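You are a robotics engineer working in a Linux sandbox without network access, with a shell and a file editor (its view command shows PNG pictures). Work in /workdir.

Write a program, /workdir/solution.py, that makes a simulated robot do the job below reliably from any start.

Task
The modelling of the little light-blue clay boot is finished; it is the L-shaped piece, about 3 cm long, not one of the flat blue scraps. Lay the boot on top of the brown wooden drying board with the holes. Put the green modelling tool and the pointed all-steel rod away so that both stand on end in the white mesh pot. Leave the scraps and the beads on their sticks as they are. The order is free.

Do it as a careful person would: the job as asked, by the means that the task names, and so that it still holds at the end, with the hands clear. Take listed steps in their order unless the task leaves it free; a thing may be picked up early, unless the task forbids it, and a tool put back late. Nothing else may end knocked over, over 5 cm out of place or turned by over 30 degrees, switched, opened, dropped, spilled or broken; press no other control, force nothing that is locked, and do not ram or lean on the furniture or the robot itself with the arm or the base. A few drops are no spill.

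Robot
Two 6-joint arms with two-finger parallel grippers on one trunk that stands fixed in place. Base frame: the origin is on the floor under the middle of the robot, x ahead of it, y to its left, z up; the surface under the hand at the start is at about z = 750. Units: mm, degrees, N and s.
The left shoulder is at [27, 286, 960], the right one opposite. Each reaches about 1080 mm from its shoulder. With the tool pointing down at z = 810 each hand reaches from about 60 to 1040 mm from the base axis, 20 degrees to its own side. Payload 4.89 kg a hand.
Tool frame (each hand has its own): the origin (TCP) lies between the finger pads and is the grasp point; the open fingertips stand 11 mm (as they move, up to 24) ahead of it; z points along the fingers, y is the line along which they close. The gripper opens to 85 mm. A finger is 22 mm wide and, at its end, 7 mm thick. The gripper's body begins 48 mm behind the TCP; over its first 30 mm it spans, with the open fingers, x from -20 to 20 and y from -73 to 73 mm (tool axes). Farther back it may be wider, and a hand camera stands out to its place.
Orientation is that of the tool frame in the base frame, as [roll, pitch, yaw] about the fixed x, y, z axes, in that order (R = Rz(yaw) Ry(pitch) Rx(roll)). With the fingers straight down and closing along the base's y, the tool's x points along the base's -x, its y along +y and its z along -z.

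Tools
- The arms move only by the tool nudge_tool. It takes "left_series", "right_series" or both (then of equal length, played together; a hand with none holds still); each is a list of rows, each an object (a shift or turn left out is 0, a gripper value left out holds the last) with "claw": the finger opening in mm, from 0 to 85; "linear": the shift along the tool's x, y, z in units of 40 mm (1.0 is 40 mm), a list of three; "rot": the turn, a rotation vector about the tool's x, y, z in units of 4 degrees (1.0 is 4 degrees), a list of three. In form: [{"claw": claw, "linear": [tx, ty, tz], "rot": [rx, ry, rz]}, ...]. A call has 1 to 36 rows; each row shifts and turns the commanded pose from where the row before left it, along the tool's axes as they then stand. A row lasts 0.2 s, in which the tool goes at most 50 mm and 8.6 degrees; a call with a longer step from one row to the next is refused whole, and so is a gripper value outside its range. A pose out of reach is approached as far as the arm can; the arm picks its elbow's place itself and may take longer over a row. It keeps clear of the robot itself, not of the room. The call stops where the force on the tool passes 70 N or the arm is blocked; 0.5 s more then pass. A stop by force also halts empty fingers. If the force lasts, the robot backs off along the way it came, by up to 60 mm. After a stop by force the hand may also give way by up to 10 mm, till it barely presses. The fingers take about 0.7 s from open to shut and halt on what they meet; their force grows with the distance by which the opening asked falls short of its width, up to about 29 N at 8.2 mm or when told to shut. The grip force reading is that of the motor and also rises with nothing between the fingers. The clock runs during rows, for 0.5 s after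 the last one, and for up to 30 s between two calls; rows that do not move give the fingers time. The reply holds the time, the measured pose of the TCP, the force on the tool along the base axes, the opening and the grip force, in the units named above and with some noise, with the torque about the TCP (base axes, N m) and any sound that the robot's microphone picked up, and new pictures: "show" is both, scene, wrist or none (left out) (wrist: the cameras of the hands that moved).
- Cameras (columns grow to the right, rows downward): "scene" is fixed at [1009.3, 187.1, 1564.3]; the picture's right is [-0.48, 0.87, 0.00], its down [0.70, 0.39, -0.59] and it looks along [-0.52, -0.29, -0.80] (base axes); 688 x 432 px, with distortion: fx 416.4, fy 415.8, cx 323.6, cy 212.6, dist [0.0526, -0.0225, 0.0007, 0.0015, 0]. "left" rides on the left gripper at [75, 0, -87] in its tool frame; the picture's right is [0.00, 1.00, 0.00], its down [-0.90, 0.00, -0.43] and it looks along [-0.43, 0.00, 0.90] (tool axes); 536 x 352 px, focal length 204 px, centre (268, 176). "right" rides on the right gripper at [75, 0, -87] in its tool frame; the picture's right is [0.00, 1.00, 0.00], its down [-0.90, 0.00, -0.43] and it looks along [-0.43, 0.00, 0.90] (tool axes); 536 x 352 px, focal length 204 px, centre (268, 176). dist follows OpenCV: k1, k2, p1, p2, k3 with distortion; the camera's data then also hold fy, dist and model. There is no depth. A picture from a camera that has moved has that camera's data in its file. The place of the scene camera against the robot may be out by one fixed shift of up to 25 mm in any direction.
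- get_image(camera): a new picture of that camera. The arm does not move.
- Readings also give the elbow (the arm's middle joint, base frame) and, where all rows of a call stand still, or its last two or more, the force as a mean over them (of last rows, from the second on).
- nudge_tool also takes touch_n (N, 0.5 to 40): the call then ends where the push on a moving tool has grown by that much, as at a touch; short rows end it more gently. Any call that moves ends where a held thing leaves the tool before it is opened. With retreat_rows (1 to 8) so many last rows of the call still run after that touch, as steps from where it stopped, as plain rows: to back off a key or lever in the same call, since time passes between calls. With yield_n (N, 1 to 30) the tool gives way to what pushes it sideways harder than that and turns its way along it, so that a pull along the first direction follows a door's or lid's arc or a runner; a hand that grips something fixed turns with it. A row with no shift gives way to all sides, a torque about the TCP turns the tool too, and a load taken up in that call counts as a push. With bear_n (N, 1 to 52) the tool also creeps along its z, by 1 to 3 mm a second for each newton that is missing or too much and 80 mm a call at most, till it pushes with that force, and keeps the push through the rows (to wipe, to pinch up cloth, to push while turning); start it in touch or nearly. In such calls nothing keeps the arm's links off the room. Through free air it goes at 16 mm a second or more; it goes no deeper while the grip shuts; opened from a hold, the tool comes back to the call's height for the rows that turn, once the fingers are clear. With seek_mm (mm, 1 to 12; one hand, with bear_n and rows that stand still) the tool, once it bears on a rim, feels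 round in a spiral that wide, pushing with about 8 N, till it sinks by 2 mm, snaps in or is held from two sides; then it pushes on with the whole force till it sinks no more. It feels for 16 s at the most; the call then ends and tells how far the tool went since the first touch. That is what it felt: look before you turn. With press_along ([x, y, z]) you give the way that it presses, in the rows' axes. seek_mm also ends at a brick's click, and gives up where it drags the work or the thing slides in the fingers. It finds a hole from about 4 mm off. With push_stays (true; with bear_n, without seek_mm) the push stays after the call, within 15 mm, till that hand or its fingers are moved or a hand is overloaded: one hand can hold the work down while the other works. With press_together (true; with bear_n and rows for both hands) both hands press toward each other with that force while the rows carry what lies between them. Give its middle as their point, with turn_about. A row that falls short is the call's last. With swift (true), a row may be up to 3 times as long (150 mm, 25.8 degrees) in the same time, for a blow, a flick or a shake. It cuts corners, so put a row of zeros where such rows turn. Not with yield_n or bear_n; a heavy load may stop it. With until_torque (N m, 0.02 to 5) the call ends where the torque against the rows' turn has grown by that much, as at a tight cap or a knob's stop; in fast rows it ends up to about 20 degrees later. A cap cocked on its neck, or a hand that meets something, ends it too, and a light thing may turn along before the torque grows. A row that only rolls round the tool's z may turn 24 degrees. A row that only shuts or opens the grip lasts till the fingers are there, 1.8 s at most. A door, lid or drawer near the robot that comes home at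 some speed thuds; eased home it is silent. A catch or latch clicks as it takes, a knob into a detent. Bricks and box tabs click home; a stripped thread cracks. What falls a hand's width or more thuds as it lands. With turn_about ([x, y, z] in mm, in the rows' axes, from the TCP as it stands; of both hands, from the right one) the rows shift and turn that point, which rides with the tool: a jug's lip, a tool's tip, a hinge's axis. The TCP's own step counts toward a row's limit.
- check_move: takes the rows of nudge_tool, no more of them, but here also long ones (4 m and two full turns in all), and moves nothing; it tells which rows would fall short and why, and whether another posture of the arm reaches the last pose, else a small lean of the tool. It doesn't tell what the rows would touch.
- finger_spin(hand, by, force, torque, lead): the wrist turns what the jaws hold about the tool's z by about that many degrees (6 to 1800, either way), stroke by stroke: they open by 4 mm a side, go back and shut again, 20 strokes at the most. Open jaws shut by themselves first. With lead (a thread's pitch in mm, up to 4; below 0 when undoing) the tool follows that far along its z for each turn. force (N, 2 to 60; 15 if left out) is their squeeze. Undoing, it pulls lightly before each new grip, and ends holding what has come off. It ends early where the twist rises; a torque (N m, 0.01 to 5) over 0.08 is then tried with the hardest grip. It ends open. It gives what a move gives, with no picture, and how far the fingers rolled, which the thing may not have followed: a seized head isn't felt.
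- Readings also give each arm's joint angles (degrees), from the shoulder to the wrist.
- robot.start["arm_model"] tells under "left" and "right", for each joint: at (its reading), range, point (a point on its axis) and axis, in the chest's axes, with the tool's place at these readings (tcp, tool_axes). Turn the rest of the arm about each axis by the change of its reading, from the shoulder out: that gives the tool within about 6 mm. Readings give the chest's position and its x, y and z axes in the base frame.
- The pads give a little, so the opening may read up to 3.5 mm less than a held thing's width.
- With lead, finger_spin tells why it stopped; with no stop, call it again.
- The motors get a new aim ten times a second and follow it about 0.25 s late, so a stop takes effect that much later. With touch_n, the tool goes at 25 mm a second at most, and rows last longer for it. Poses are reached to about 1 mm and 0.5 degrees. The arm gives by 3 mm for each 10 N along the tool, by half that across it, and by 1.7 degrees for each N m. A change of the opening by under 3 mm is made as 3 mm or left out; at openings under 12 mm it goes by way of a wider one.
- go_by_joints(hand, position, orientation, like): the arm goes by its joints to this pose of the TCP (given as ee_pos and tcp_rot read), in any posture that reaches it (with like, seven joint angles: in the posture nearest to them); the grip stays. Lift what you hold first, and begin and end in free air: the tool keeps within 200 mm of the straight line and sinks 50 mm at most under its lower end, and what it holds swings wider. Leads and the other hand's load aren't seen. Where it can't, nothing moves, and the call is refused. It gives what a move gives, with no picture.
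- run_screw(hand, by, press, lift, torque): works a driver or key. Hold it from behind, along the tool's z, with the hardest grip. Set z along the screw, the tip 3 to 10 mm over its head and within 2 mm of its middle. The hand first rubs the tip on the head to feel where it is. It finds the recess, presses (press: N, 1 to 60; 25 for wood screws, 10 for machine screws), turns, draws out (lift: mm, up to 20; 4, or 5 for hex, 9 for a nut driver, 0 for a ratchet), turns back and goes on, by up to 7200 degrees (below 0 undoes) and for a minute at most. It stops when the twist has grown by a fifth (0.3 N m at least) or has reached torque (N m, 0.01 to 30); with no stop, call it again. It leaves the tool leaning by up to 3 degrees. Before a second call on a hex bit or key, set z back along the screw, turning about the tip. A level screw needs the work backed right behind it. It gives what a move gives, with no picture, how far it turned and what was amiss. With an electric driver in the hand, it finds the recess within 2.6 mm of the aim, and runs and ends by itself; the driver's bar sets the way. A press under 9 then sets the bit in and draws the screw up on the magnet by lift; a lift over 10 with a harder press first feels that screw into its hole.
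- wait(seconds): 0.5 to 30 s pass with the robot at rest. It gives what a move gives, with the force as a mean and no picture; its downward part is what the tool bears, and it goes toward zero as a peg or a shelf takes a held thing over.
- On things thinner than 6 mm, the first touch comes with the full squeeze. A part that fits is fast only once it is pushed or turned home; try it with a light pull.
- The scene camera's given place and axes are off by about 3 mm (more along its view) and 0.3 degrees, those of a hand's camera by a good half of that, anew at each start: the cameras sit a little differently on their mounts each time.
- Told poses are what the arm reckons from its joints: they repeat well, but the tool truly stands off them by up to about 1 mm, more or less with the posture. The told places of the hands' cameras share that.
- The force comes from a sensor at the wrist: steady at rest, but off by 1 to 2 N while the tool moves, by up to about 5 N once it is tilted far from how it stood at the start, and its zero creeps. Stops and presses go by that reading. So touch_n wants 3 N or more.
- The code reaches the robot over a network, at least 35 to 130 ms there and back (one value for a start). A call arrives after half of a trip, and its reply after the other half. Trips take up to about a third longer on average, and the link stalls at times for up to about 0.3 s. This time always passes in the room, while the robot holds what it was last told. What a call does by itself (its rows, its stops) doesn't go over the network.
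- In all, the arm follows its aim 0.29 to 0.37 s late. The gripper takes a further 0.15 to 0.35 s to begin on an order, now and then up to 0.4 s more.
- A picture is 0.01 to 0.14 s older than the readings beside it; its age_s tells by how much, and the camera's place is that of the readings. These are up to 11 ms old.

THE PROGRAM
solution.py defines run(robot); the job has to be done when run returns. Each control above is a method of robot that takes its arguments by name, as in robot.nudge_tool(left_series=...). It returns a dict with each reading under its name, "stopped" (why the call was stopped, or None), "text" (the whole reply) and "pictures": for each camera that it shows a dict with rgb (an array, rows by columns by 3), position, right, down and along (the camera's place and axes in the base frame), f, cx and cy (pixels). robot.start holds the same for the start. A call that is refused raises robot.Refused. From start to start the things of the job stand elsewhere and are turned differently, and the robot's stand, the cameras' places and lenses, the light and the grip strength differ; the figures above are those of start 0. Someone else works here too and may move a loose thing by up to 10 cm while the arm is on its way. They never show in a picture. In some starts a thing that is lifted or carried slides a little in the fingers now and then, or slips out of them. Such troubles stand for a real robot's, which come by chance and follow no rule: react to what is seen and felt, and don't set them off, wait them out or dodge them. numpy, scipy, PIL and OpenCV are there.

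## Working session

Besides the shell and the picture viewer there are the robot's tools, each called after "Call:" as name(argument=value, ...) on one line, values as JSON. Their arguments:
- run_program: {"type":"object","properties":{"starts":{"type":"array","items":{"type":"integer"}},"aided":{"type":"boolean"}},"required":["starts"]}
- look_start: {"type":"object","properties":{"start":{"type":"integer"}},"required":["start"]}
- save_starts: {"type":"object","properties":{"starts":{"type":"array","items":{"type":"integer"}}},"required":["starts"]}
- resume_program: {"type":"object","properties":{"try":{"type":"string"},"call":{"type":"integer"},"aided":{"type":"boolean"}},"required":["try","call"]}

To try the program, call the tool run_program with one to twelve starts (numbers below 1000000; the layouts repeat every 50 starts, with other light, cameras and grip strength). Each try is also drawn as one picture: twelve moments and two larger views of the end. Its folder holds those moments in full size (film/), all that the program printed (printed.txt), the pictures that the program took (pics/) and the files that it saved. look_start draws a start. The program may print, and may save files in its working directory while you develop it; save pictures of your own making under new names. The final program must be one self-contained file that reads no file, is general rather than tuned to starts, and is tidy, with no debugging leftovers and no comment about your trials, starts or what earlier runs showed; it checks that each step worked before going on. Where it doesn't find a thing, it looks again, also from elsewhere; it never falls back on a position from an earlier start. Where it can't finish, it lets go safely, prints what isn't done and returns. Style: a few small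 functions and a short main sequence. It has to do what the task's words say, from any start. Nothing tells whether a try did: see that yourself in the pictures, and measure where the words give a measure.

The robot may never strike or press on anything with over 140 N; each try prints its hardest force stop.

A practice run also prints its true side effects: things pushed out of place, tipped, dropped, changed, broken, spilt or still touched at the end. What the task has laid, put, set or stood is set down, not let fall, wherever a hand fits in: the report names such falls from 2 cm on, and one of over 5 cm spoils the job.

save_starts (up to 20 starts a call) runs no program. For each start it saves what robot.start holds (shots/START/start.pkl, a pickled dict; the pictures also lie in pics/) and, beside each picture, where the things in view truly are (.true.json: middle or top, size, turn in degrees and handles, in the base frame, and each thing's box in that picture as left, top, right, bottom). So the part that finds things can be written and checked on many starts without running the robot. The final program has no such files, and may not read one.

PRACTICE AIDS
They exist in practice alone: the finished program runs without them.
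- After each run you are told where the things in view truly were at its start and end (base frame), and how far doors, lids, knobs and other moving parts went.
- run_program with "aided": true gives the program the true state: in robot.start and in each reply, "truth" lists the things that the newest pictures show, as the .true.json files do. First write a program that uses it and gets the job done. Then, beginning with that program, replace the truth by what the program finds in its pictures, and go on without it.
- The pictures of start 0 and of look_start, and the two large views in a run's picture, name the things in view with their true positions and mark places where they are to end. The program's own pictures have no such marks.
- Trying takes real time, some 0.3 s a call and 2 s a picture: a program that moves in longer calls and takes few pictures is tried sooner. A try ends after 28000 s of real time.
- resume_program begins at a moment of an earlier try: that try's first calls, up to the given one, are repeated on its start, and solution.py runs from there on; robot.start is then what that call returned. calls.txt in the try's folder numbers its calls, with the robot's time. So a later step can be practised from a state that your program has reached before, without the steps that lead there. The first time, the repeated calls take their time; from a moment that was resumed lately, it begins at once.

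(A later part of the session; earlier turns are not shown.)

Call:
run_program(starts=[14,16,18,19,20,21,22,23,24,25,27,28], aided=true)

```text
start 14: the program ran to its end; ended at 162 s after 93 calls; force stops 0; side effects: none; picture: runs/022_start14/film.png
truly, at the start (base frame, mm): creased clay boot middle [653.0, -28.0, 758.0]; wooden drying board middle [768.0, 106.0, 765.0], turned -108.0 degrees; green modelling tool middle [583.0, -78.0, 756.0], turned 37.0 degrees; pot top [326.0, -308.0, 754.0], turned -78.0 degrees; steel detail rod middle [644.0, -120.0, 756.0], turned 36.0 degrees; tablet next key middle [657.0, -318.0, 852.0], slid to -0.0 (shut 0.0, open 1.0); large display base middle [600.0, -460.0, 802.0], turned -90.0 degrees; tablet back key middle [645.0, -306.0, 827.0], slid to -0.0 (shut 0.0, open 1.0); turntable plate middle [600.0, -460.0, 791.0], turned to -0.0 degrees (shut 0.0, open 360.0); modelling turntable middle [600.0, -460.0, 766.0], turned -90.0 degrees; tablet power key middle [627.0, -287.0, 787.0], slid to -0.0 (shut 0.0, open 1.0); bead bowl middle [540.0, -340.0, 767.0], turned -90.0 degrees; white tablet middle [708.0, -244.0, 818.0], turned -136.0 degrees; tablet holder middle [711.0, -247.0, 817.0], turned to 0.1 degrees (shut 0.0, open -45.0); lid middle [850.0, -520.0, 960.0], turned -90.0 degrees; rinse glass middle [765.0, -425.0, 792.0], turned -90.0 degrees
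truly, at the end (base frame, mm): creased clay boot middle [726.0, 54.0, 783.0]; wooden drying board middle [768.0, 106.0, 765.0], turned -108.0 degrees; green modelling tool middle [322.0, -300.0, 817.0], turned -45.0 degrees; pot top [325.0, -307.0, 754.0], turned -77.0 degrees; steel detail rod middle [316.0, -302.0, 815.0], turned 11.0 degrees; large display base middle [600.0, -460.0, 802.0], turned -90.0 degrees; brush pot middle [325.0, -307.0, 799.0], turned -77.0 degrees; turntable plate middle [600.0, -460.0, 791.0], turned to -0.0 degrees (shut 0.0, open 360.0); pink paint pan middle [550.0, -585.0, 756.0], turned -90.0 degrees; bead bowl middle [540.0, -340.0, 767.0], turned -90.0 degrees; modelling turntable middle [600.0, -460.0, 766.0], turned -90.0 degrees; clear clay roller middle [595.0, 413.0, 762.0], turned -89.0 degrees; blue paint pan middle [550.0, -650.0, 756.0], turned -90.0 degrees; blue clay ball middle [565.0, 285.0, 769.0]; pink clay ball middle [630.0, 345.0, 768.0]; white work tile middle [595.0, 310.0, 753.0], turned -88.0 degrees
truly, parts that move: tablet next key slides from 0 (shut) to 1 (open) mm: -0 at the start, -0 to -0 on the way, -0 at the end; tablet back key slides from 0 (shut) to 1 (open) mm: -0 at the start, -0 to -0 on the way, -0 at the end; turntable plate turns from 0 (shut) to 360 (open) degrees: -0 at the start, -0 to -0 on the way, -0 at the end; tablet power key slides from 0 (shut) to 1 (open) mm: -0 at the start, -0 to -0 on the way, -0 at the end; tablet holder turns from 0 (shut) to -45 (open) degrees: 0.1 at the start, 0.1 to 0.1 on the way, 0.1 at the end; lamp head turns from 0 (shut) to 30 (open) degrees: 15 at the start, 15 to 15 on the way, 15 at the end; tablet case stand turns from 0 (shut) to -40 (open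) degrees: 0 at the start, 0 to 0 on the way, 0 at the end

start 16: the program ran to its end; ended at 206 s after 117 calls; force stops 0; side effects: none; picture: runs/022_start16/film.png
truly, at the start (base frame, mm): creased clay boot middle [703.0, -78.0, 758.0]; wooden drying board middle [818.0, 56.0, 765.0], turned -108.0 degrees; green modelling tool middle [633.0, -128.0, 756.0], turned 37.0 degrees; pot top [377.0, -533.0, 754.0], turned 48.0 degrees; steel detail rod middle [694.0, -170.0, 756.0], turned 36.0 degrees; large display base middle [650.0, -510.0, 802.0], turned -90.0 degrees; turntable plate middle [650.0, -510.0, 791.0], turned to -0.0 degrees (shut 0.0, open 360.0); bead bowl middle [590.0, -390.0, 767.0], turned -90.0 degrees; brush pot middle [377.0, -533.0, 799.0], turned 48.0 degrees; tablet next key middle [707.0, -368.0, 852.0], slid to -0.0 (shut 0.0, open 1.0); tablet back key middle [695.0, -356.0, 827.0], slid to -0.0 (shut 0.0, open 1.0); modelling turntable middle [650.0, -510.0, 766.0], turned -90.0 degrees; tablet power key middle [677.0, -337.0, 787.0], slid to -0.0 (shut 0.0, open 1.0); pink paint pan middle [600.0, -635.0, 756.0], turned -90.0 degrees; blue clay ball middle [615.0, 235.0, 769.0]; pointed clay offcut middle [635.0, -29.0, 755.0]
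truly, at the end (base frame, mm): creased clay boot middle [773.0, 6.0, 783.0]; wooden drying board middle [818.0, 56.0, 765.0], turned -108.0 degrees; green modelling tool middle [365.0, -533.0, 815.0], turned -26.0 degrees; steel detail rod middle [372.0, -521.0, 815.0], turned -19.0 degrees; brush pot middle [376.0, -532.0, 799.0], turned 48.0 degrees; large display base middle [650.0, -510.0, 802.0], turned -90.0 degrees; bead bowl middle [590.0, -390.0, 767.0], turned -90.0 degrees; turntable plate middle [650.0, -510.0, 791.0], turned to -0.0 degrees (shut 0.0, open 360.0); modelling turntable middle [650.0, -510.0, 766.0], turned -90.0 degrees; pink paint pan middle [600.0, -635.0, 756.0], turned -90.0 degrees; clear clay roller middle [645.0, 363.0, 762.0], turned -89.0 degrees; blue paint pan middle [600.0, -700.0, 756.0], turned -90.0 degrees; blue clay ball middle [615.0, 235.0, 769.0]; pink clay ball middle [680.0, 295.0, 768.0]; white work tile middle [645.0, 260.0, 753.0], turned -88.0 degrees
truly, parts that move: turntable plate turns from 0 (shut) to 360 (open) degrees: -0 at the start, -0 to -0 on the way, -0 at the end; tablet next key slides from 0 (shut) to 1 (open) mm: -0 at the start, -0 to -0 on the way, -0 at the end; tablet back key slides from 0 (shut) to 1 (open) mm: -0 at the start, -0 to -0 on the way, -0 at the end; tablet power key slides from 0 (shut) to 1 (open) mm: -0 at the start, -0 to -0 on the way, -0 at the end; lamp head turns from 0 (shut) to 30 (open) degrees: 15 at the start, 15 to 15 on the way, 15 at the end; tablet holder turns from 0 (shut) to -45 (open) degrees: 0.1 at the start, 0.1 to 0.1 on the way, 0.1 at the end; tablet case stand turns from 0 (shut) to -40 (open) degrees: 0 at the start, 0 to 0 on the way, 0 at the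 end
trouble: it slipped out of the fingers

start 18: the program ran to its end; ended at 157 s after 91 calls; force stops 0; side effects: none; picture: runs/022_start18/film.png
truly, at the start (base frame, mm): creased clay boot middle [653.0, 72.0, 758.0]; wooden drying board middle [768.0, 206.0, 765.0], turned -108.0 degrees; green modelling tool middle [583.0, 22.0, 756.0], turned 37.0 degrees; pot top [306.0, -170.0, 754.0], turned 62.0 degrees; steel detail rod middle [644.0, -20.0, 756.0], turned 36.0 degrees; tablet next key middle [657.0, -218.0, 852.0], slid to -0.0 (shut 0.0, open 1.0); lid middle [850.0, -420.0, 960.0], turned -90.0 degrees; tablet back key middle [645.0, -206.0, 827.0], slid to -0.0 (shut 0.0, open 1.0); beige clay bead middle [786.0, 238.0, 837.0], turned -108.0 degrees; large display base middle [600.0, -360.0, 802.0], turned -90.0 degrees; pink clay bead middle [770.0, 192.0, 837.0], turned -108.0 degrees; turntable plate middle [600.0, -360.0, 791.0], turned to -0.0 degrees (shut 0.0, open 360.0); blue clay tub lid middle [745.0, 385.0, 792.0], turned -98.0 degrees; lamp head middle [752.0, -40.0, 1115.0], turned to 15.0 degrees (shut 0.0, open 30.0); white tablet middle [708.0, -144.0, 818.0], turned -136.0 degrees; tablet holder middle [711.0, -147.0, 817.0], turned to 0.1 degrees (shut 0.0, open -45.0)
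truly, at the end (base frame, mm): creased clay boot middle [722.0, 156.0, 783.0]; wooden drying board middle [768.0, 206.0, 765.0], turned -108.0 degrees; green modelling tool middle [291.0, -172.0, 815.0], turned -23.0 degrees; pot top [305.0, -169.0, 754.0], turned 62.0 degrees; steel detail rod middle [299.0, -160.0, 815.0], turned -16.0 degrees; pink paint pan middle [550.0, -485.0, 756.0], turned -90.0 degrees; blue paint pan middle [550.0, -550.0, 756.0], turned -90.0 degrees; blue clay ball middle [565.0, 385.0, 769.0]; large display base middle [600.0, -360.0, 802.0], turned -90.0 degrees; clear clay roller middle [595.0, 513.0, 762.0], turned -89.0 degrees; turntable plate middle [600.0, -360.0, 791.0], turned to -0.0 degrees (shut 0.0, open 360.0); clear rolling paddle middle [565.0, 595.0, 767.0], turned -94.0 degrees; white work tile middle [595.0, 410.0, 753.0], turned -88.0 degrees; sponge middle [545.0, -650.0, 766.0]; pink clay ball middle [630.0, 445.0, 768.0]; varnish jar lid middle [632.0, -624.0, 800.0], turned -90.0 degrees
truly, parts that move: tablet next key slides from 0 (shut) to 1 (open) mm: -0 at the start, -0 to -0 on the way, -0 at the end; tablet back key slides from 0 (shut) to 1 (open) mm: -0 at the start, -0 to -0 on the way, -0 at the end; turntable plate turns from 0 (shut) to 360 (open) degrees: -0 at the start, -0 to -0 on the way, -0 at the end; lamp head turns from 0 (shut) to 30 (open) degrees: 15 at the start, 15 to 15 on the way, 15 at the end; tablet holder turns from 0 (shut) to -45 (open) degrees: 0.1 at the start, 0.1 to 0.1 on the way, 0.1 at the end; tablet case stand turns from 0 (shut) to -40 (open) degrees: 0 at the start, 0 to 0 on the way, 0 at the end; tablet power key slides from 0 (shut) to 1 (open) mm: -0 at the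 start, -0 to -0 on the way, -0 at the end

start 19: the program ran to its end; ended at 198 s after 118 calls; force stops 0; side effects: none; picture: runs/022_start19/film.png
truly, at the start (base frame, mm): creased clay boot middle [603.0, -78.0, 758.0]; wooden drying board middle [718.0, 56.0, 765.0], turned -108.0 degrees; green modelling tool middle [533.0, -128.0, 756.0], turned 37.0 degrees; steel detail rod middle [594.0, -170.0, 756.0], turned 36.0 degrees; pink clay bead middle [720.0, 42.0, 837.0], turned -108.0 degrees; tablet next key middle [607.0, -368.0, 852.0], slid to -0.0 (shut 0.0, open 1.0); beige clay bead middle [736.0, 88.0, 837.0], turned -108.0 degrees; large display base middle [550.0, -510.0, 802.0], turned -90.0 degrees; lid middle [800.0, -570.0, 960.0], turned -90.0 degrees; tablet back key middle [595.0, -356.0, 827.0], slid to -0.0 (shut 0.0, open 1.0); turntable plate middle [550.0, -510.0, 791.0], turned to -0.0 degrees (shut 0.0, open 360.0); pink bead stick middle [721.0, 42.0, 796.0], turned -108.0 degrees; rinse glass middle [715.0, -475.0, 792.0], turned -90.0 degrees; water bottle middle [800.0, -570.0, 856.0], turned -90.0 degrees; lamp head middle [702.0, -190.0, 1115.0], turned to 15.0 degrees (shut 0.0, open 30.0); oval clay offcut middle [648.0, -36.0, 755.0]
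truly, at the end (base frame, mm): creased clay boot middle [676.0, 5.0, 783.0]; wooden drying board middle [718.0, 56.0, 765.0], turned -108.0 degrees; green modelling tool middle [398.0, -524.0, 814.0], turned -50.0 degrees; pot top [414.0, -526.0, 754.0], turned -121.0 degrees; steel detail rod middle [412.0, -517.0, 814.0], turned -39.0 degrees; brush pot middle [414.0, -526.0, 799.0], turned -121.0 degrees; offcut tub lid middle [510.0, 555.0, 792.0], turned -82.0 degrees; large display base middle [550.0, -510.0, 802.0], turned -90.0 degrees; turntable plate middle [550.0, -510.0, 791.0], turned to -0.0 degrees (shut 0.0, open 360.0); bead bowl middle [490.0, -390.0, 767.0], turned -90.0 degrees; offcut tub middle [510.0, 555.0, 772.0], turned -82.0 degrees; clear rolling paddle middle [515.0, 445.0, 767.0], turned -94.0 degrees; clear clay roller middle [545.0, 363.0, 762.0], turned -89.0 degrees; striped work cloth middle [315.0, 632.0, 752.0], its own corners [[200.0, 728.0, 751.0], [214.0, 525.0, 751.0], [423.0, 542.0, 751.0], [406.0, 744.0, 753.0]], 94% lying open; pink paint pan middle [500.0, -635.0, 756.0], turned -90.0 degrees; blue paint pan middle [500.0, -700.0, 756.0], turned -90.0 degrees
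truly, parts that move: tablet next key slides from 0 (shut) to 1 (open) mm: -0 at the start, -0 to -0 on the way, -0 at the end; tablet back key slides from 0 (shut) to 1 (open) mm: -0 at the start, -0 to -0 on the way, -0 at the end; turntable plate turns from 0 (shut) to 360 (open) degrees: -0 at the start, -0 to -0 on the way, -0 at the end; lamp head turns from 0 (shut) to 30 (open) degrees: 15 at the start, 15 to 15 on the way, 15 at the end; tablet holder turns from 0 (shut) to -45 (open) degrees: 0.1 at the start, 0.1 to 0.1 on the way, 0.1 at the end; tablet case stand turns from 0 (shut) to -40 (open) degrees: 0 at the start, 0 to 0 on the way, 0 at the end; kitchen scale tare button slides from 0 (shut) to 2 (open) mm: -0 at the start, -0 to -0 on the way, -0 at the end; tablet power key slides from 0 (shut) to 1 (open) mm: -0 at the start, -0 to -0 on the way, -0 at the end

start 20: the program ran to its end; ended at 190 s after 110 calls; force stops 0; side effects: none; picture: runs/022_start20/film.png
truly, at the start (base frame, mm): creased clay boot middle [653.0, -78.0, 758.0]; wooden drying board middle [768.0, 56.0, 765.0], turned -108.0 degrees; green modelling tool middle [583.0, -128.0, 756.0], turned 37.0 degrees; pot top [375.0, -487.0, 754.0], turned 24.0 degrees; steel detail rod middle [644.0, -170.0, 756.0], turned 36.0 degrees; tablet next key middle [657.0, -368.0, 852.0], slid to -0.0 (shut 0.0, open 1.0); blue clay ball middle [565.0, 235.0, 769.0]; large display base middle [600.0, -510.0, 802.0], turned -90.0 degrees; black clay ball middle [638.0, 225.0, 765.0]; pointed clay offcut middle [585.0, -29.0, 755.0]; turntable plate middle [600.0, -510.0, 791.0], turned to -0.0 degrees (shut 0.0, open 360.0); pink clay bead middle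 [770.0, 42.0, 837.0], turned -108.0 degrees; white work tile middle [595.0, 260.0, 753.0], turned -88.0 degrees; beige clay bead middle [786.0, 88.0, 837.0], turned -108.0 degrees; bead bowl middle [540.0, -390.0, 767.0], turned -90.0 degrees; pink clay ball middle [630.0, 295.0, 768.0]
truly, at the end (base frame, mm): creased clay boot middle [725.0, 3.0, 783.0]; wooden drying board middle [768.0, 56.0, 765.0], turned -108.0 degrees; green modelling tool middle [358.0, -494.0, 815.0], turned -29.0 degrees; pot top [374.0, -486.0, 754.0], turned 24.0 degrees; steel detail rod middle [368.0, -480.0, 814.0], turned -10.0 degrees; brush pot middle [374.0, -486.0, 799.0], turned 24.0 degrees; offcut tub lid middle [560.0, 555.0, 792.0], turned -82.0 degrees; large display base middle [600.0, -510.0, 802.0], turned -90.0 degrees; turntable plate middle [600.0, -510.0, 791.0], turned to -0.0 degrees (shut 0.0, open 360.0); bead bowl middle [540.0, -390.0, 767.0], turned -90.0 degrees; offcut tub middle [560.0, 555.0, 772.0], turned -82.0 degrees; striped work cloth middle [364.0, 632.0, 752.0], its own corners [[250.0, 728.0, 751.0], [264.0, 525.0, 751.0], [473.0, 542.0, 751.0], [456.0, 744.0, 753.0]], 94% lying open; clear rolling paddle middle [565.0, 445.0, 767.0], turned -94.0 degrees; modelling turntable middle [600.0, -510.0, 766.0], turned -90.0 degrees; pink paint pan middle [550.0, -635.0, 756.0], turned -90.0 degrees; clear clay roller middle [595.0, 363.0, 762.0], turned -89.0 degrees
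truly, parts that move: tablet next key slides from 0 (shut) to 1 (open) mm: -0 at the start, -0 to -0 on the way, -0 at the end; turntable plate turns from 0 (shut) to 360 (open) degrees: -0 at the start, -0 to -0 on the way, -0 at the end; tablet holder turns from 0 (shut) to -45 (open) degrees: 0.1 at the start, 0.1 to 0.1 on the way, 0.1 at the end; lamp head turns from 0 (shut) to 30 (open) degrees: 15 at the start, 15 to 15 on the way, 15 at the end; tablet case stand turns from 0 (shut) to -40 (open) degrees: 0 at the start, 0 to 0 on the way, 0 at the end; tablet back key slides from 0 (shut) to 1 (open) mm: -0 at the start, -0 to -0 on the way, -0 at the end; tablet power key slides from 0 (shut) to 1 (open) mm: -0 at the start, -0 to -0 on the way, -0 at the end
trouble: it slipped out of the fingers

start 21: the program ran to its end; ended at 155 s after 93 calls; force stops 0; side effects: none; picture: runs/022_start21/film.png
truly, at the start (base frame, mm): creased clay boot middle [653.0, -28.0, 758.0]; wooden drying board middle [768.0, 106.0, 765.0], turned -108.0 degrees; green modelling tool middle [583.0, -78.0, 756.0], turned 37.0 degrees; pot top [345.0, -287.0, 754.0], turned -48.0 degrees; steel detail rod middle [644.0, -120.0, 756.0], turned 36.0 degrees; beige clay bead middle [786.0, 138.0, 837.0], turned -108.0 degrees; blue clay tub lid middle [745.0, 285.0, 792.0], turned -98.0 degrees; black clay ball middle [638.0, 275.0, 765.0]; pink clay bead middle [770.0, 92.0, 837.0], turned -108.0 degrees; tablet next key middle [657.0, -318.0, 852.0], slid to -0.0 (shut 0.0, open 1.0); blue clay tub middle [745.0, 285.0, 772.0], turned -98.0 degrees; beige bead stick middle [787.0, 139.0, 796.0], turned -108.0 degrees; blue clay ball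 middle [565.0, 285.0, 769.0]; pink clay ball middle [630.0, 345.0, 768.0]; white work tile middle [595.0, 310.0, 753.0], turned -88.0 degrees; white clay tub lid middle [750.0, 390.0, 792.0], turned -90.0 degrees
truly, at the end (base frame, mm): creased clay boot middle [727.0, 54.0, 783.0]; wooden drying board middle [768.0, 106.0, 765.0], turned -108.0 degrees; green modelling tool middle [334.0, -286.0, 817.0], turned -23.0 degrees; pot top [343.0, -285.0, 754.0], turned -47.0 degrees; steel detail rod middle [337.0, -281.0, 814.0], turned -20.0 degrees; large display base middle [600.0, -460.0, 802.0], turned -90.0 degrees; turntable plate middle [600.0, -460.0, 791.0], turned to -0.0 degrees (shut 0.0, open 360.0); brush pot middle [343.0, -285.0, 799.0], turned -47.0 degrees; pink paint pan middle [550.0, -585.0, 756.0], turned -90.0 degrees; bead bowl middle [540.0, -340.0, 767.0], turned -90.0 degrees; modelling turntable middle [600.0, -460.0, 766.0], turned -90.0 degrees; clear clay roller middle [595.0, 413.0, 762.0], turned -89.0 degrees; striped work cloth middle [364.0, 682.0, 752.0], its own corners [[250.0, 778.0, 751.0], [264.0, 575.0, 751.0], [473.0, 592.0, 751.0], [456.0, 794.0, 753.0]], 94% lying open; blue paint pan middle [550.0, -650.0, 756.0], turned -90.0 degrees; blue clay ball middle [565.0, 285.0, 769.0]; pink clay ball middle [630.0, 345.0, 768.0]
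truly, parts that move: tablet next key slides from 0 (shut) to 1 (open) mm: -0 at the start, -0 to -0 on the way, -0 at the end; lamp head turns from 0 (shut) to 30 (open) degrees: 15 at the start, 15 to 15 on the way, 15 at the end; turntable plate turns from 0 (shut) to 360 (open) degrees: -0 at the start, -0 to -0 on the way, -0 at the end; tablet holder turns from 0 (shut) to -45 (open) degrees: 0.1 at the start, 0.1 to 0.1 on the way, 0.1 at the end; tablet back key slides from 0 (shut) to 1 (open) mm: -0 at the start, -0 to -0 on the way, -0 at the end; tablet power key slides from 0 (shut) to 1 (open) mm: -0 at the start, -0 to -0 on the way, -0 at the end; tablet case stand turns from 0 (shut) to -40 (open) degrees: 0 at the start, 0 to 0 on the way, 0 at the end
trouble: it slipped out of the fingers

start 22: the program ran to its end; ended at 338 s after 203 calls; force stops 0; side effects: none; picture: runs/022_start22/film.png
truly, at the start (base frame, mm): creased clay boot middle [703.0, -78.0, 758.0]; wooden drying board middle [818.0, 56.0, 765.0], turned -108.0 degrees; green modelling tool middle [633.0, -128.0, 756.0], turned 37.0 degrees; pot top [393.0, -494.0, 754.0], turned 50.0 degrees; steel detail rod middle [694.0, -170.0, 756.0], turned 36.0 degrees; large display base middle [650.0, -510.0, 802.0], turned -90.0 degrees; turntable plate middle [650.0, -510.0, 791.0], turned to -0.0 degrees (shut 0.0, open 360.0); pink clay bead middle [820.0, 42.0, 837.0], turned -108.0 degrees; brush pot middle [393.0, -494.0, 799.0], turned 50.0 degrees; beige clay bead middle [836.0, 88.0, 837.0], turned -108.0 degrees; bead bowl middle [590.0, -390.0, 767.0], turned -90.0 degrees; pointed clay offcut middle [635.0, -29.0, 755.0]; tablet next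 key middle [707.0, -368.0, 852.0], slid to -0.0 (shut 0.0, open 1.0); modelling turntable middle [650.0, -510.0, 766.0], turned -90.0 degrees; pink bead stick middle [821.0, 42.0, 796.0], turned -108.0 degrees; tablet back key middle [695.0, -356.0, 827.0], slid to -0.0 (shut 0.0, open 1.0)
truly, at the end (base frame, mm): creased clay boot middle [771.0, 4.0, 783.0]; wooden drying board middle [818.0, 56.0, 765.0], turned -108.0 degrees; green modelling tool middle [379.0, -495.0, 816.0], turned -35.0 degrees; pot top [392.0, -493.0, 754.0], turned 50.0 degrees; steel detail rod middle [388.0, -484.0, 815.0], turned -22.0 degrees; brush pot middle [392.0, -493.0, 799.0], turned 50.0 degrees; striped work cloth middle [415.0, 632.0, 752.0], its own corners [[300.0, 728.0, 751.0], [314.0, 525.0, 751.0], [523.0, 542.0, 751.0], [506.0, 744.0, 753.0]], 94% lying open; offcut tub lid middle [610.0, 555.0, 792.0], turned -82.0 degrees; large display base middle [650.0, -510.0, 802.0], turned -90.0 degrees; bead bowl middle [590.0, -390.0, 767.0], turned -90.0 degrees; turntable plate middle [650.0, -510.0, 791.0], turned to -0.0 degrees (shut 0.0, open 360.0); offcut tub middle [610.0, 555.0, 772.0], turned -82.0 degrees; clear rolling paddle middle [615.0, 445.0, 767.0], turned -94.0 degrees; modelling turntable middle [650.0, -510.0, 766.0], turned -90.0 degrees; pink paint pan middle [600.0, -635.0, 756.0], turned -90.0 degrees; tablet back key middle [695.0, -356.0, 827.0], slid to -0.0 (shut 0.0, open 1.0)
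truly, parts that move: turntable plate turns from 0 (shut) to 360 (open) degrees: -0 at the start, -0 to -0 on the way, -0 at the end; tablet next key slides from 0 (shut) to 1 (open) mm: -0 at the start, -0 to -0 on the way, -0 at the end; tablet back key slides from 0 (shut) to 1 (open) mm: -0 at the start, -0 to -0 on the way, -0 at the end; tablet power key slides from 0 (shut) to 1 (open) mm: -0 at the start, -0 to -0 on the way, -0 at the end; tablet holder turns from 0 (shut) to -45 (open) degrees: 0.1 at the start, 0.1 to 0.1 on the way, 0.1 at the end; tablet case stand turns from 0 (shut) to -40 (open) degrees: 0 at the start, 0 to 0 on the way, 0 at the end
trouble: the pinch stays too loose

start 23: the program ran to its end; ended at 160 s after 91 calls; force stops 0; side effects: none; picture: runs/022_start23/film.png
truly, at the start (base frame, mm): creased clay boot middle [703.0, -28.0, 758.0]; wooden drying board middle [818.0, 106.0, 765.0], turned -108.0 degrees; green modelling tool middle [633.0, -78.0, 756.0], turned 37.0 degrees; pot top [449.0, -482.0, 754.0], turned -32.0 degrees; steel detail rod middle [694.0, -120.0, 756.0], turned 36.0 degrees; pointed clay offcut middle [635.0, 21.0, 755.0]; tablet next key middle [707.0, -318.0, 852.0], slid to -0.0 (shut 0.0, open 1.0); bead bowl middle [590.0, -340.0, 767.0], turned -90.0 degrees; blue clay ball middle [615.0, 285.0, 769.0]; brush pot middle [449.0, -482.0, 799.0], turned -32.0 degrees; large display base middle [650.0, -460.0, 802.0], turned -90.0 degrees; turntable plate middle [650.0, -460.0, 791.0], turned to -0.0 degrees (shut 0.0, open 360.0); black clay ball middle [688.0, 275.0, 765.0]; pink clay bead middle [820.0, 92.0, 837.0], turned -108.0 degrees; tablet power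 key middle [677.0, -287.0, 787.0], slid to -0.0 (shut 0.0, open 1.0); white work tile middle [645.0, 310.0, 753.0], turned -88.0 degrees
truly, at the end (base frame, mm): creased clay boot middle [775.0, 53.0, 783.0]; wooden drying board middle [818.0, 106.0, 765.0], turned -108.0 degrees; green modelling tool middle [432.0, -489.0, 815.0], turned -28.0 degrees; steel detail rod middle [442.0, -476.0, 815.0], turned -11.0 degrees; brush pot middle [448.0, -481.0, 799.0], turned -32.0 degrees; large display base middle [650.0, -460.0, 802.0], turned -90.0 degrees; offcut tub lid middle [610.0, 605.0, 792.0], turned -82.0 degrees; turntable plate middle [650.0, -460.0, 791.0], turned to -0.0 degrees (shut 0.0, open 360.0); striped work cloth middle [414.0, 682.0, 752.0], its own corners [[300.0, 778.0, 751.0], [314.0, 575.0, 751.0], [523.0, 592.0, 751.0], [506.0, 794.0, 753.0]], 94% lying open; clear rolling paddle middle [615.0, 495.0, 767.0], turned -94.0 degrees; bead bowl middle [590.0, -340.0, 767.0], turned -90.0 degrees; pink paint pan middle [600.0, -585.0, 756.0], turned -90.0 degrees; offcut tub middle [610.0, 605.0, 772.0], turned -82.0 degrees; clear clay roller middle [645.0, 413.0, 762.0], turned -89.0 degrees; modelling turntable middle [650.0, -460.0, 766.0], turned -90.0 degrees; blue paint pan middle [600.0, -650.0, 756.0], turned -90.0 degrees
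truly, parts that move: tablet next key slides from 0 (shut) to 1 (open) mm: -0 at the start, -0 to -0 on the way, -0 at the end; turntable plate turns from 0 (shut) to 360 (open) degrees: -0 at the start, -0 to -0 on the way, -0 at the end; tablet power key slides from 0 (shut) to 1 (open) mm: -0 at the start, -0 to -0 on the way, -0 at the end; tablet holder turns from 0 (shut) to -45 (open) degrees: 0.1 at the start, 0.1 to 0.1 on the way, 0.1 at the end; tablet back key slides from 0 (shut) to 1 (open) mm: -0 at the start, -0 to -0 on the way, -0 at the end; lamp head turns from 0 (shut) to 30 (open) degrees: 15 at the start, 15 to 15 on the way, 15 at the end; tablet case stand turns from 0 (shut) to -40 (open) degrees: 0 at the start, 0 to 0 on the way, 0 at the end

start 24: the program ran to its end; ended at 166 s after 93 calls; force stops 0; side effects: none; picture: runs/022_start24/film.png
truly, at the start (base frame, mm): creased clay boot middle [653.0, -28.0, 758.0]; wooden drying board middle [768.0, 106.0, 765.0], turned -108.0 degrees; green modelling tool middle [583.0, -78.0, 756.0], turned 37.0 degrees; pot top [318.0, -569.0, 754.0], turned 145.0 degrees; steel detail rod middle [644.0, -120.0, 756.0], turned 36.0 degrees; tablet next key middle [657.0, -318.0, 852.0], slid to -0.0 (shut 0.0, open 1.0); tablet back key middle [645.0, -306.0, 827.0], slid to -0.0 (shut 0.0, open 1.0); bead bowl middle [540.0, -340.0, 767.0], turned -90.0 degrees; tablet power key middle [627.0, -287.0, 787.0], slid to -0.0 (shut 0.0, open 1.0); blue clay ball middle [565.0, 285.0, 769.0]; large display base middle [600.0, -460.0, 802.0], turned -90.0 degrees; pointed clay offcut middle [585.0, 21.0, 755.0]; pink clay bead middle [770.0, 92.0, 837.0], turned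 -108.0 degrees; black clay ball middle [638.0, 275.0, 765.0]; turntable plate middle [600.0, -460.0, 791.0], turned to -0.0 degrees (shut 0.0, open 360.0); white tablet middle [708.0, -244.0, 818.0], turned -136.0 degrees
truly, at the end (base frame, mm): creased clay boot middle [721.0, 55.0, 783.0]; wooden drying board middle [768.0, 106.0, 765.0], turned -108.0 degrees; green modelling tool middle [303.0, -574.0, 814.0], turned -13.0 degrees; pot top [317.0, -567.0, 754.0], turned 146.0 degrees; steel detail rod middle [310.0, -562.0, 815.0], turned -5.0 degrees; brush pot middle [317.0, -567.0, 799.0], turned 146.0 degrees; large display base middle [600.0, -460.0, 802.0], turned -90.0 degrees; offcut tub lid middle [560.0, 605.0, 792.0], turned -82.0 degrees; turntable plate middle [600.0, -460.0, 791.0], turned to -0.0 degrees (shut 0.0, open 360.0); clear rolling paddle middle [565.0, 495.0, 767.0], turned -94.0 degrees; pink paint pan middle [550.0, -585.0, 756.0], turned -90.0 degrees; bead bowl middle [540.0, -340.0, 767.0], turned -90.0 degrees; offcut tub middle [560.0, 605.0, 772.0], turned -82.0 degrees; clear clay roller middle [595.0, 413.0, 762.0], turned -89.0 degrees; striped work cloth middle [364.0, 682.0, 752.0], its own corners [[250.0, 778.0, 751.0], [264.0, 575.0, 751.0], [473.0, 592.0, 751.0], [456.0, 794.0, 753.0]], 94% lying open; blue paint pan middle [550.0, -650.0, 756.0], turned -90.0 degrees
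truly, parts that move: tablet next key slides from 0 (shut) to 1 (open) mm: -0 at the start, -0 to -0 on the way, -0 at the end; tablet back key slides from 0 (shut) to 1 (open) mm: -0 at the start, -0 to -0 on the way, -0 at the end; tablet power key slides from 0 (shut) to 1 (open) mm: -0 at the start, -0 to -0 on the way, -0 at the end; turntable plate turns from 0 (shut) to 360 (open) degrees: -0 at the start, -0 to -0 on the way, -0 at the end; tablet holder turns from 0 (shut) to -45 (open) degrees: 0.1 at the start, 0.1 to 0.1 on the way, 0.1 at the end; lamp head turns from 0 (shut) to 30 (open) degrees: 15 at the start, 15 to 15 on the way, 15 at the end; tablet case stand turns from 0 (shut) to -40 (open) degrees: 0 at the start, 0 to 0 on the way, 0 at the end

start 25: the program ran to its end; ended at 229 s after 136 calls; force stops 0; side effects: none; picture: runs/022_start25/film.png
truly, at the start (base frame, mm): creased clay boot middle [653.0, -78.0, 758.0]; wooden drying board middle [768.0, 56.0, 765.0], turned -108.0 degrees; green modelling tool middle [583.0, -128.0, 756.0], turned 37.0 degrees; pot top [394.0, -400.0, 754.0], turned -26.0 degrees; steel detail rod middle [644.0, -170.0, 756.0], turned 36.0 degrees; tablet next key middle [657.0, -368.0, 852.0], slid to -0.0 (shut 0.0, open 1.0); large display base middle [600.0, -510.0, 802.0], turned -90.0 degrees; turntable plate middle [600.0, -510.0, 791.0], turned to -0.0 degrees (shut 0.0, open 360.0); lid middle [850.0, -570.0, 960.0], turned -90.0 degrees; blue clay ball middle [565.0, 235.0, 769.0]; modelling turntable middle [600.0, -510.0, 766.0], turned -90.0 degrees; black clay ball middle [638.0, 225.0, 765.0]; beige clay bead middle [786.0, 88.0, 837.0], turned -108.0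 degrees; bead bowl middle [540.0, -390.0, 767.0], turned -90.0 degrees; tablet power key middle [627.0, -337.0, 787.0], slid to -0.0 (shut 0.0, open 1.0); pink clay bead middle [770.0, 42.0, 837.0], turned -108.0 degrees
truly, at the end (base frame, mm): creased clay boot middle [720.0, 3.0, 783.0]; wooden drying board middle [768.0, 56.0, 765.0], turned -108.0 degrees; green modelling tool middle [382.0, -401.0, 816.0], turned -30.0 degrees; pot top [393.0, -399.0, 754.0], turned -25.0 degrees; steel detail rod middle [387.0, -389.0, 815.0], turned -8.0 degrees; brush pot middle [393.0, -399.0, 799.0], turned -25.0 degrees; large display base middle [600.0, -510.0, 802.0], turned -90.0 degrees; turntable plate middle [600.0, -510.0, 791.0], turned to -0.0 degrees (shut 0.0, open 360.0); bead bowl middle [540.0, -390.0, 767.0], turned -90.0 degrees; tablet next key middle [657.0, -368.0, 852.0], slid to -0.0 (shut 0.0, open 1.0); modelling turntable middle [600.0, -510.0, 766.0], turned -90.0 degrees; pink paint pan middle [550.0, -635.0, 756.0], turned -90.0 degrees; clear clay roller middle [595.0, 363.0, 762.0], turned -89.0 degrees; blue paint pan middle [550.0, -700.0, 756.0], turned -90.0 degrees; blue clay ball middle [565.0, 235.0, 769.0]; pink clay ball middle [630.0, 295.0, 768.0]
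truly, parts that move: tablet next key slides from 0 (shut) to 1 (open) mm: -0 at the start, -0 to -0 on the way, -0 at the end; turntable plate turns from 0 (shut) to 360 (open) degrees: -0 at the start, -0 to -0 on the way, -0 at the end; tablet power key slides from 0 (shut) to 1 (open) mm: -0 at the start, -0 to -0 on the way, -0 at the end; tablet holder turns from 0 (shut) to -45 (open) degrees: 0.1 at the start, 0.1 to 0.1 on the way, 0.1 at the end; tablet back key slides from 0 (shut) to 1 (open) mm: -0 at the start, -0 to -0 on the way, -0 at the end; lamp head turns from 0 (shut) to 30 (open) degrees: 15 at the start, 15 to 15 on the way, 15 at the end; tablet case stand turns from 0 (shut) to -40 (open) degrees: 0 at the start, 0 to 0 on the way, 0 at the end
trouble: the mat is not to be seen
trouble: it slipped out of the fingers
trouble: it slipped out of the fingers

start 27: the program ran to its end; ended at 215 s after 124 calls; force stops 0; side effects: none; picture: runs/022_start27/film.png
truly, at the start (base frame, mm): creased clay boot middle [653.0, -28.0, 758.0]; wooden drying board middle [768.0, 106.0, 765.0], turned -108.0 degrees; green modelling tool middle [583.0, -78.0, 756.0], turned 37.0 degrees; steel detail rod middle [644.0, -120.0, 756.0], turned 36.0 degrees; tablet next key middle [657.0, -318.0, 852.0], slid to -0.0 (shut 0.0, open 1.0); beige clay bead middle [786.0, 138.0, 837.0], turned -108.0 degrees; pink clay bead middle [770.0, 92.0, 837.0], turned -108.0 degrees; tablet back key middle [645.0, -306.0, 827.0], slid to -0.0 (shut 0.0, open 1.0); beige bead stick middle [787.0, 139.0, 796.0], turned -108.0 degrees; pink bead stick middle [771.0, 92.0, 796.0], turned -108.0 degrees; lamp head middle [752.0, -140.0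, 1115.0], turned to 15.0 degrees (shut 0.0, open 30.0); blue clay tub lid middle [745.0, 285.0, 792.0], turned -98.0 degrees; lid middle [850.0, -520.0, 960.0], turned -90.0 degrees; white tablet middle [708.0, -244.0, 818.0], turned -136.0 degrees; tablet holder middle [711.0, -247.0, 817.0], turned to 0.1 degrees (shut 0.0, open -45.0); black clay ball middle [638.0, 275.0, 765.0]
truly, at the end (base frame, mm): creased clay boot middle [719.0, 53.0, 783.0]; wooden drying board middle [768.0, 106.0, 765.0], turned -108.0 degrees; green modelling tool middle [288.0, -46.0, 815.0], turned 17.0 degrees; pot top [295.0, -30.0, 754.0], turned 110.0 degrees; steel detail rod middle [285.0, -28.0, 815.0], turned 32.0 degrees; large display base middle [600.0, -460.0, 802.0], turned -90.0 degrees; turntable plate middle [600.0, -460.0, 791.0], turned to -0.0 degrees (shut 0.0, open 360.0); clear rolling paddle middle [565.0, 495.0, 767.0], turned -94.0 degrees; pink paint pan middle [550.0, -585.0, 756.0], turned -90.0 degrees; bead bowl middle [540.0, -340.0, 767.0], turned -90.0 degrees; offcut tub middle [560.0, 605.0, 772.0], turned -82.0 degrees; clear clay roller middle [595.0, 413.0, 762.0], turned -89.0 degrees; modelling turntable middle [600.0, -460.0, 766.0], turned -90.0 degrees; striped work cloth middle [365.0, 682.0, 752.0], its own corners [[250.0, 778.0, 751.0], [264.0, 575.0, 751.0], [473.0, 592.0, 751.0], [456.0, 794.0, 753.0]], 94% lying open; blue paint pan middle [550.0, -650.0, 756.0], turned -90.0 degrees; tablet back key middle [645.0, -306.0, 827.0], slid to -0.0 (shut 0.0, open 1.0)
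truly, parts that move: tablet next key slides from 0 (shut) to 1 (open) mm: -0 at the start, -0 to -0 on the way, -0 at the end; tablet back key slides from 0 (shut) to 1 (open) mm: -0 at the start, -0 to -0 on the way, -0 at the end; lamp head turns from 0 (shut) to 30 (open) degrees: 15 at the start, 15 to 15 on the way, 15 at the end; tablet holder turns from 0 (shut) to -45 (open) degrees: 0.1 at the start, 0.1 to 0.1 on the way, 0.1 at the end; tablet case stand turns from 0 (shut) to -40 (open) degrees: 0 at the start, 0 to 0 on the way, 0 at the end; turntable plate turns from 0 (shut) to 360 (open) degrees: -0 at the start, -0 to -0 on the way, -0 at the end; kitchen scale tare button slides from 0 (shut) to 2 (open) mm: -0 at the start, -0 to -0 on the way, -0 at the end; tablet power key slides from 0 (shut) to 1 (open) mm: -0 at the start, -0 to -0 on the way, -0 at the end
trouble: it slipped out of the fingers

start 28: the program ran to its end; ended at 158 s after 97 calls; force stops 0; side effects: none; picture: runs/022_start28/film.png
truly, at the start (base frame, mm): creased clay boot middle [703.0, 22.0, 758.0]; wooden drying board middle [818.0, 156.0, 765.0], turned -108.0 degrees; green modelling tool middle [633.0, -28.0, 756.0], turned 37.0 degrees; pot top [383.0, -198.0, 754.0], turned 49.0 degrees; steel detail rod middle [694.0, -70.0, 756.0], turned 36.0 degrees; tablet next key middle [707.0, -268.0, 852.0], slid to -0.0 (shut 0.0, open 1.0); tablet back key middle [695.0, -256.0, 827.0], slid to -0.0 (shut 0.0, open 1.0); large display base middle [650.0, -410.0, 802.0], turned -90.0 degrees; bead bowl middle [590.0, -290.0, 767.0], turned -90.0 degrees; turntable plate middle [650.0, -410.0, 791.0], turned to -0.0 degrees (shut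 0.0, open 360.0); tablet power key middle [677.0, -237.0, 787.0], slid to -0.0 (shut 0.0, open 1.0); modelling turntable middle [650.0, -410.0, 766.0], turned -90.0 degrees; white tablet middle [758.0, -194.0, 818.0], turned -136.0 degrees; tablet holder middle [761.0, -197.0, 817.0], turned to 0.1 degrees (shut 0.0, open -45.0); brush pot middle [383.0, -198.0, 799.0], turned 49.0 degrees; blue clay ball middle [615.0, 335.0, 769.0]
truly, at the end (base frame, mm): creased clay boot middle [773.0, 104.0, 783.0]; wooden drying board middle [818.0, 156.0, 765.0], turned -108.0 degrees; green modelling tool middle [383.0, -190.0, 817.0], turned -55.0 degrees; pot top [382.0, -197.0, 754.0], turned 49.0 degrees; steel detail rod middle [374.0, -192.0, 815.0], turned 2.0 degrees; large display base middle [650.0, -410.0, 802.0], turned -90.0 degrees; pink paint pan middle [600.0, -535.0, 756.0], turned -90.0 degrees; turntable plate middle [650.0, -410.0, 791.0], turned to -0.0 degrees (shut 0.0, open 360.0); blue paint pan middle [600.0, -600.0, 756.0], turned -90.0 degrees; clear clay roller middle [645.0, 463.0, 762.0], turned -89.0 degrees; blue clay ball middle [615.0, 335.0, 769.0]; brush pot middle [382.0, -197.0, 799.0], turned 49.0 degrees; modelling turntable middle [650.0, -410.0, 766.0], turned -90.0 degrees; striped work cloth middle [415.0, 732.0, 752.0], its own corners [[300.0, 828.0, 751.0], [314.0, 625.0, 751.0], [523.0, 642.0, 751.0], [506.0, 844.0, 753.0]], 94% lying open; bead bowl middle [590.0, -290.0, 767.0], turned -90.0 degrees; white work tile middle [645.0, 360.0, 753.0], turned -88.0 degrees
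truly, parts that move: tablet next key slides from 0 (shut) to 1 (open) mm: -0 at the start, -0 to -0 on the way, -0 at the end; tablet back key slides from 0 (shut) to 1 (open) mm: -0 at the start, -0 to -0 on the way, -0 at the end; turntable plate turns from 0 (shut) to 360 (open) degrees: -0 at the start, -0 to -0 on the way, -0 at the end; tablet power key slides from 0 (shut) to 1 (open) mm: -0 at the start, -0 to -0 on the way, -0 at the end; tablet holder turns from 0 (shut) to -45 (open) degrees: 0.1 at the start, 0.1 to 0.1 on the way, 0.1 at the end; tablet case stand turns from 0 (shut) to -40 (open) degrees: 0 at the start, 0 to 0 on the way, 0 at the end; lamp head turns from 0 (shut) to 30 (open) degrees: 15 at the start, 15 to 15 on the way, 15 at the end
```

```bash
cd /workdir; for s in 16 20 21 25 27; do echo == $s; grep -n -B7 -A2 "TROUBLE.*slipped" runs/022_start$s/trace.txt | cut -c1-190 | sed 's/STOP stopped in //; s/  */ /g'; done
```

```text
== 16
122-85 pick_tool r t 147.3 n22 [ 597.2 -156.2 776.8] [ 180. 0. -133.] F [-0.3, 0.4, 1.1] w 26.4 g 0.0 row 22 (right hand): the force on the tool changed by as much as wa
123-86 pick_tool r t 148.3 n1 [ 597. -156.1 777.6] [-180. 0. -134.] F [0.4, 0.7, 0.6] w 26.4 g 0.1 
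124-87 pick_tool r t 149.8 claw 0 [ 597. -156. 777.6] [-180. 0. -134.] F [0.5, 0.5, 0.6] w 6.8 g 27.4 
125- truth green modelling tool [ 634. -130. 794.] 37.0 0
126-88 pick_tool r t 151.5 n4 [ 596.5 -157. 815.2] [ 180. 0. -134.] F [-0.5, 0.5, -0.6] w 6.8 g 28.0 
127- truth green modelling tool [ 643. -146. 756.] 33.0 0
128-89 stand_in_pot/look_into_pot r t 153.0 n4 [ 596. -156.3 949.7] [-180. 0. -134.] F [-0.3, 0.1, 0.3] w 0.0 g 20.5 row 4 (right hand): the held thing left the tool; t
129: TROUBLE ('it slipped out of the fingers',)
130-90 tool_is_stowed/look_into_pot r t 156.3 n13 [ 437.4 -556.5 965.4] [180. -10. 160.] F [1.2, 1.1, -1.0] w 0.0 g 20.1 
131-91 tool_is_stowed/look_into_pot picture 18
== 20
75- MATCH confirm steel rod 0.50 [ 640. -170.] 34.5 err [-4. 0.] true_yaw 36.0 z 756.0
76-53 pick_tool r t 80.6 claw 26 [ 594.6 -203.3 834.9] [ 180. 0. -144.] F [0.0, -0.3, 0.2] w 26.2 g 0.0 
77-54 pick_tool r t 81.5 n1 [ 606.7 -192.6 834.8] [-180. -0. -146.] F [-0.3, -0.1, -0.4] w 26.2 g 0.1 
78-55 pick_tool r t 86.5 n22 [ 606.9 -192.2 777. ] [ 180. 0. -146.] F [0.2, 0.3, 0.9] w 26.2 g 0.0 row 22 (right hand): the force on the tool changed by as much as was a
79-56 pick_tool r t 87.4 n1 [ 606.8 -192.4 778. ] [ 180. 0. -146.] F [-0.1, 0.0, 0.0] w 26.2 g 0.0 
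80-57 pick_tool r t 88.7 claw 0 [ 606.8 -192.3 778. ] [ 180. 0. -146.] F [0.2, 0.4, 0.4] w 7.3 g 34.8 
81-58 pick_tool r t 90.2 n4 [ 607.3 -192.6 814.6] [ 180. 0. -146.] F [-0.2, -0.3, -0.7] w 0.0 g 26.7 row 4 (right hand): the held thing left the tool; the commanded pose
82: TROUBLE ('it slipped out of the fingers',)
83-59 tool_is_stowed/look_into_pot r t 91.7 n4 [ 607.5 -192.8 950.1] [ 180. 0. -146.] F [0.1, 0.1, -0.6] w 0.0 g 26.1 
84-60 tool_is_stowed/look_into_pot r t 94.6 n11 [ 435.6 -509.4 965.2] [180. -10. 160.] F [0.8, 0.6, -0.4] w 0.0 g 26.3 
== 21
87-62 stand_in_pot/look_into_pot r t 96.2 n9 [ 407.9 -308.8 964.5] [180. -10. 160.] F [0.2, -0.5, 0.2] w 7.3 g 25.7 
88-63 stand_in_pot/look_into_pot picture 13
89- MATCH look_into_pot pot 0.54 [ 347. -289.5] err [ 2. -2.5] true_yaw -48.0 z 754.0
90- truth steel detail rod [ 343. -276. 979.] -23.0 76
91-64 stand_in_pot r t 99.0 n10 [ 352.2 -278.9 1026.2] [-179. -74. 159.] F [0.5, -3.6, 3.9] w 7.3 g 25.3 
92- truth steel detail rod [ 336. -283. 814.] -18.0 54
93-65 stand_in_pot r t 101.1 n9 [ 352.4 -279.2 984.5] [179. -74. 161.] F [0.5, -3.5, 4.7] w 0.0 g 19.0 row 3 (right hand): the held thing left the tool; the commanded pose 
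94: TROUBLE ('it slipped out of the fingers',)
95-66 tool_is_stowed/look_into_pot r t 103.8 n10 [ 408.3 -311.3 964.8] [-180. -10. 160.] F [-0.4, 0.0, 1.2] w 0.0 g 19.3 
96-67 tool_is_stowed/look_into_pot picture 14
== 25
84-60 pick_tool r t 90.2 claw 26 [ 595.8 -199.4 835.1] [ 180. 0. -144.] F [0.2, 0.6, 0.5] w 26.4 g 0.0 
85-61 pick_tool r t 91.1 n1 [ 606. -190.4 835.1] [ 180. -0. -146.] F [0.2, -0.4, 0.3] w 26.0 g 0.0 
86-62 pick_tool r t 96.1 n22 [ 606.4 -190.4 777.1] [ 180. 0. -146.] F [-0.3, 0.2, 1.9] w 26.0 g 0.1 row 22 (right hand): the force on the tool changed by as much as was 
87-63 pick_tool r t 97.0 n1 [ 606.2 -190.5 778.3] [ 180. 0. -146.] F [0.1, 0.2, 0.5] w 26.0 g 0.0 
88- truth steel detail rod [ 642. -166. 756.] 34.0 2
89-64 pick_tool r t 98.6 claw 0 [ 606.2 -190.4 778.2] [-180. 0. -146.] F [0.3, 0.0, 0.1] w 7.2 g 31.7 
90-65 pick_tool r t 100.0 n4 [ 605.8 -190.7 815.2] [ 180. 0. -146.] F [0.0, -0.1, -0.4] w 0.0 g 23.7 row 4 (right hand): the held thing left the tool; the commanded pose
91: TROUBLE ('it slipped out of the fingers',)
92-66 tool_is_stowed/look_into_pot r t 101.5 n4 [ 605.7 -190.9 950.4] [ 180. 0. -146.] F [0.5, 0.1, -0.4] w 0.0 g 24.0 
93-67 tool_is_stowed/look_into_pot r t 104.1 n9 [ 453.2 -421.6 964.8] [-180. -10. 160.] F [1.3, 0.4, 0.5] w 0.0 g 24.4 
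--
147- MATCH confirm green tool 0.72 [ 577. -129.] 39.0 err [-6. -1.] true_yaw 37.0 z 756.0
148-103 pick_tool r t 167.0 claw 26 [ 536.5 -162.8 835.5] [-180. -0. -141.] F [0.0, -0.5, 0.2] w 26.4 g 0.1 
149-104 pick_tool r t 168.1 n2 [ 546.1 -153. 835.4] [ 180. -0. -134.] F [-0.6, 0.4, 0.2] w 26.4 g 0.0 
150-105 pick_tool r t 173.2 n22 [ 545.7 -153.6 777.3] [-180. -0. -134.] F [0.4, -0.1, 1.1] w 26.4 g 0.1 row 22 (right hand): the force on the tool changed by as much as w
151-106 pick_tool r t 174.1 n1 [ 545.8 -153.7 778.2] [ 180. 0. -134.] F [-0.1, 0.0, 0.2] w 26.4 g 0.0 
152-107 pick_tool r t 175.4 claw 0 [ 545.8 -153.8 778.2] [ 180. 0. -134.] F [0.2, 0.0, 0.4] w 6.8 g 31.3 
153-108 pick_tool r t 176.8 n4 [ 546.1 -152.2 815.2] [-180. 0. -134.] F [0.0, -0.3, -0.7] w 0.0 g 23.3 row 4 (right hand): the held thing left the tool; the commanded po
154: TROUBLE ('it slipped out of the fingers',)
155-109 tool_is_stowed/look_into_pot r t 178.3 n4 [ 545.1 -152.3 950.4] [-180. 0. -134.] F [0.5, -0.3, -0.4] w 0.0 g 23.4 
156-110 tool_is_stowed/look_into_pot r t 181.3 n11 [ 457.2 -419.9 963.8] [180. -10. 160.] F [0.8, 0.5, -0.2] w 0.0 g 23.6 
== 27
131-93 pick_tool l t 157.1 n22 [ 543.2 -107.4 776.9] [ 180. 0. -132.] F [0.1, -0.6, 1.0] w 26.4 g 0.3 row 22 (left hand): the force on the tool changed by as much as was
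132-94 pick_tool l t 158.1 n1 [ 542.9 -107.2 777.8] [-180. 0. -132.] F [0.3, -0.5, 0.1] w 26.4 g 0.1 
133-95 pick_tool l t 159.7 claw 0 [ 542.9 -107.2 777.8] [-180. 0. -132.] F [-0.2, -0.5, -0.1] w 6.8 g 37.5 
134- truth green modelling tool [582. -76. 794.] 38.0 0
135-96 pick_tool l t 161.3 n4 [ 543.4 -106.5 815.2] [-180. 0. -132.] F [-0.3, -0.7, -0.9] w 6.8 g 36.7 
136- truth green modelling tool [567. -77. 756.] 48.0 0
137-97 stand_in_pot/look_into_pot l t 163.1 n4 [ 543.6 -107. 949.8] [ 180. 0. -132.] F [0.2, -0.5, -0.4] w 0.0 g 27.9 row 4 (left hand): the held thing left the tool; t
138: TROUBLE ('it slipped out of the fingers',)
139-98 tool_is_stowed/look_into_pot l t 165.3 n7 [358.5 -5.7 964.9] [-180. -10. -160.] F [0.3, -0.1, -0.7] w 0.0 g 27.2 
140-99 tool_is_stowed/look_into_pot picture 20
```

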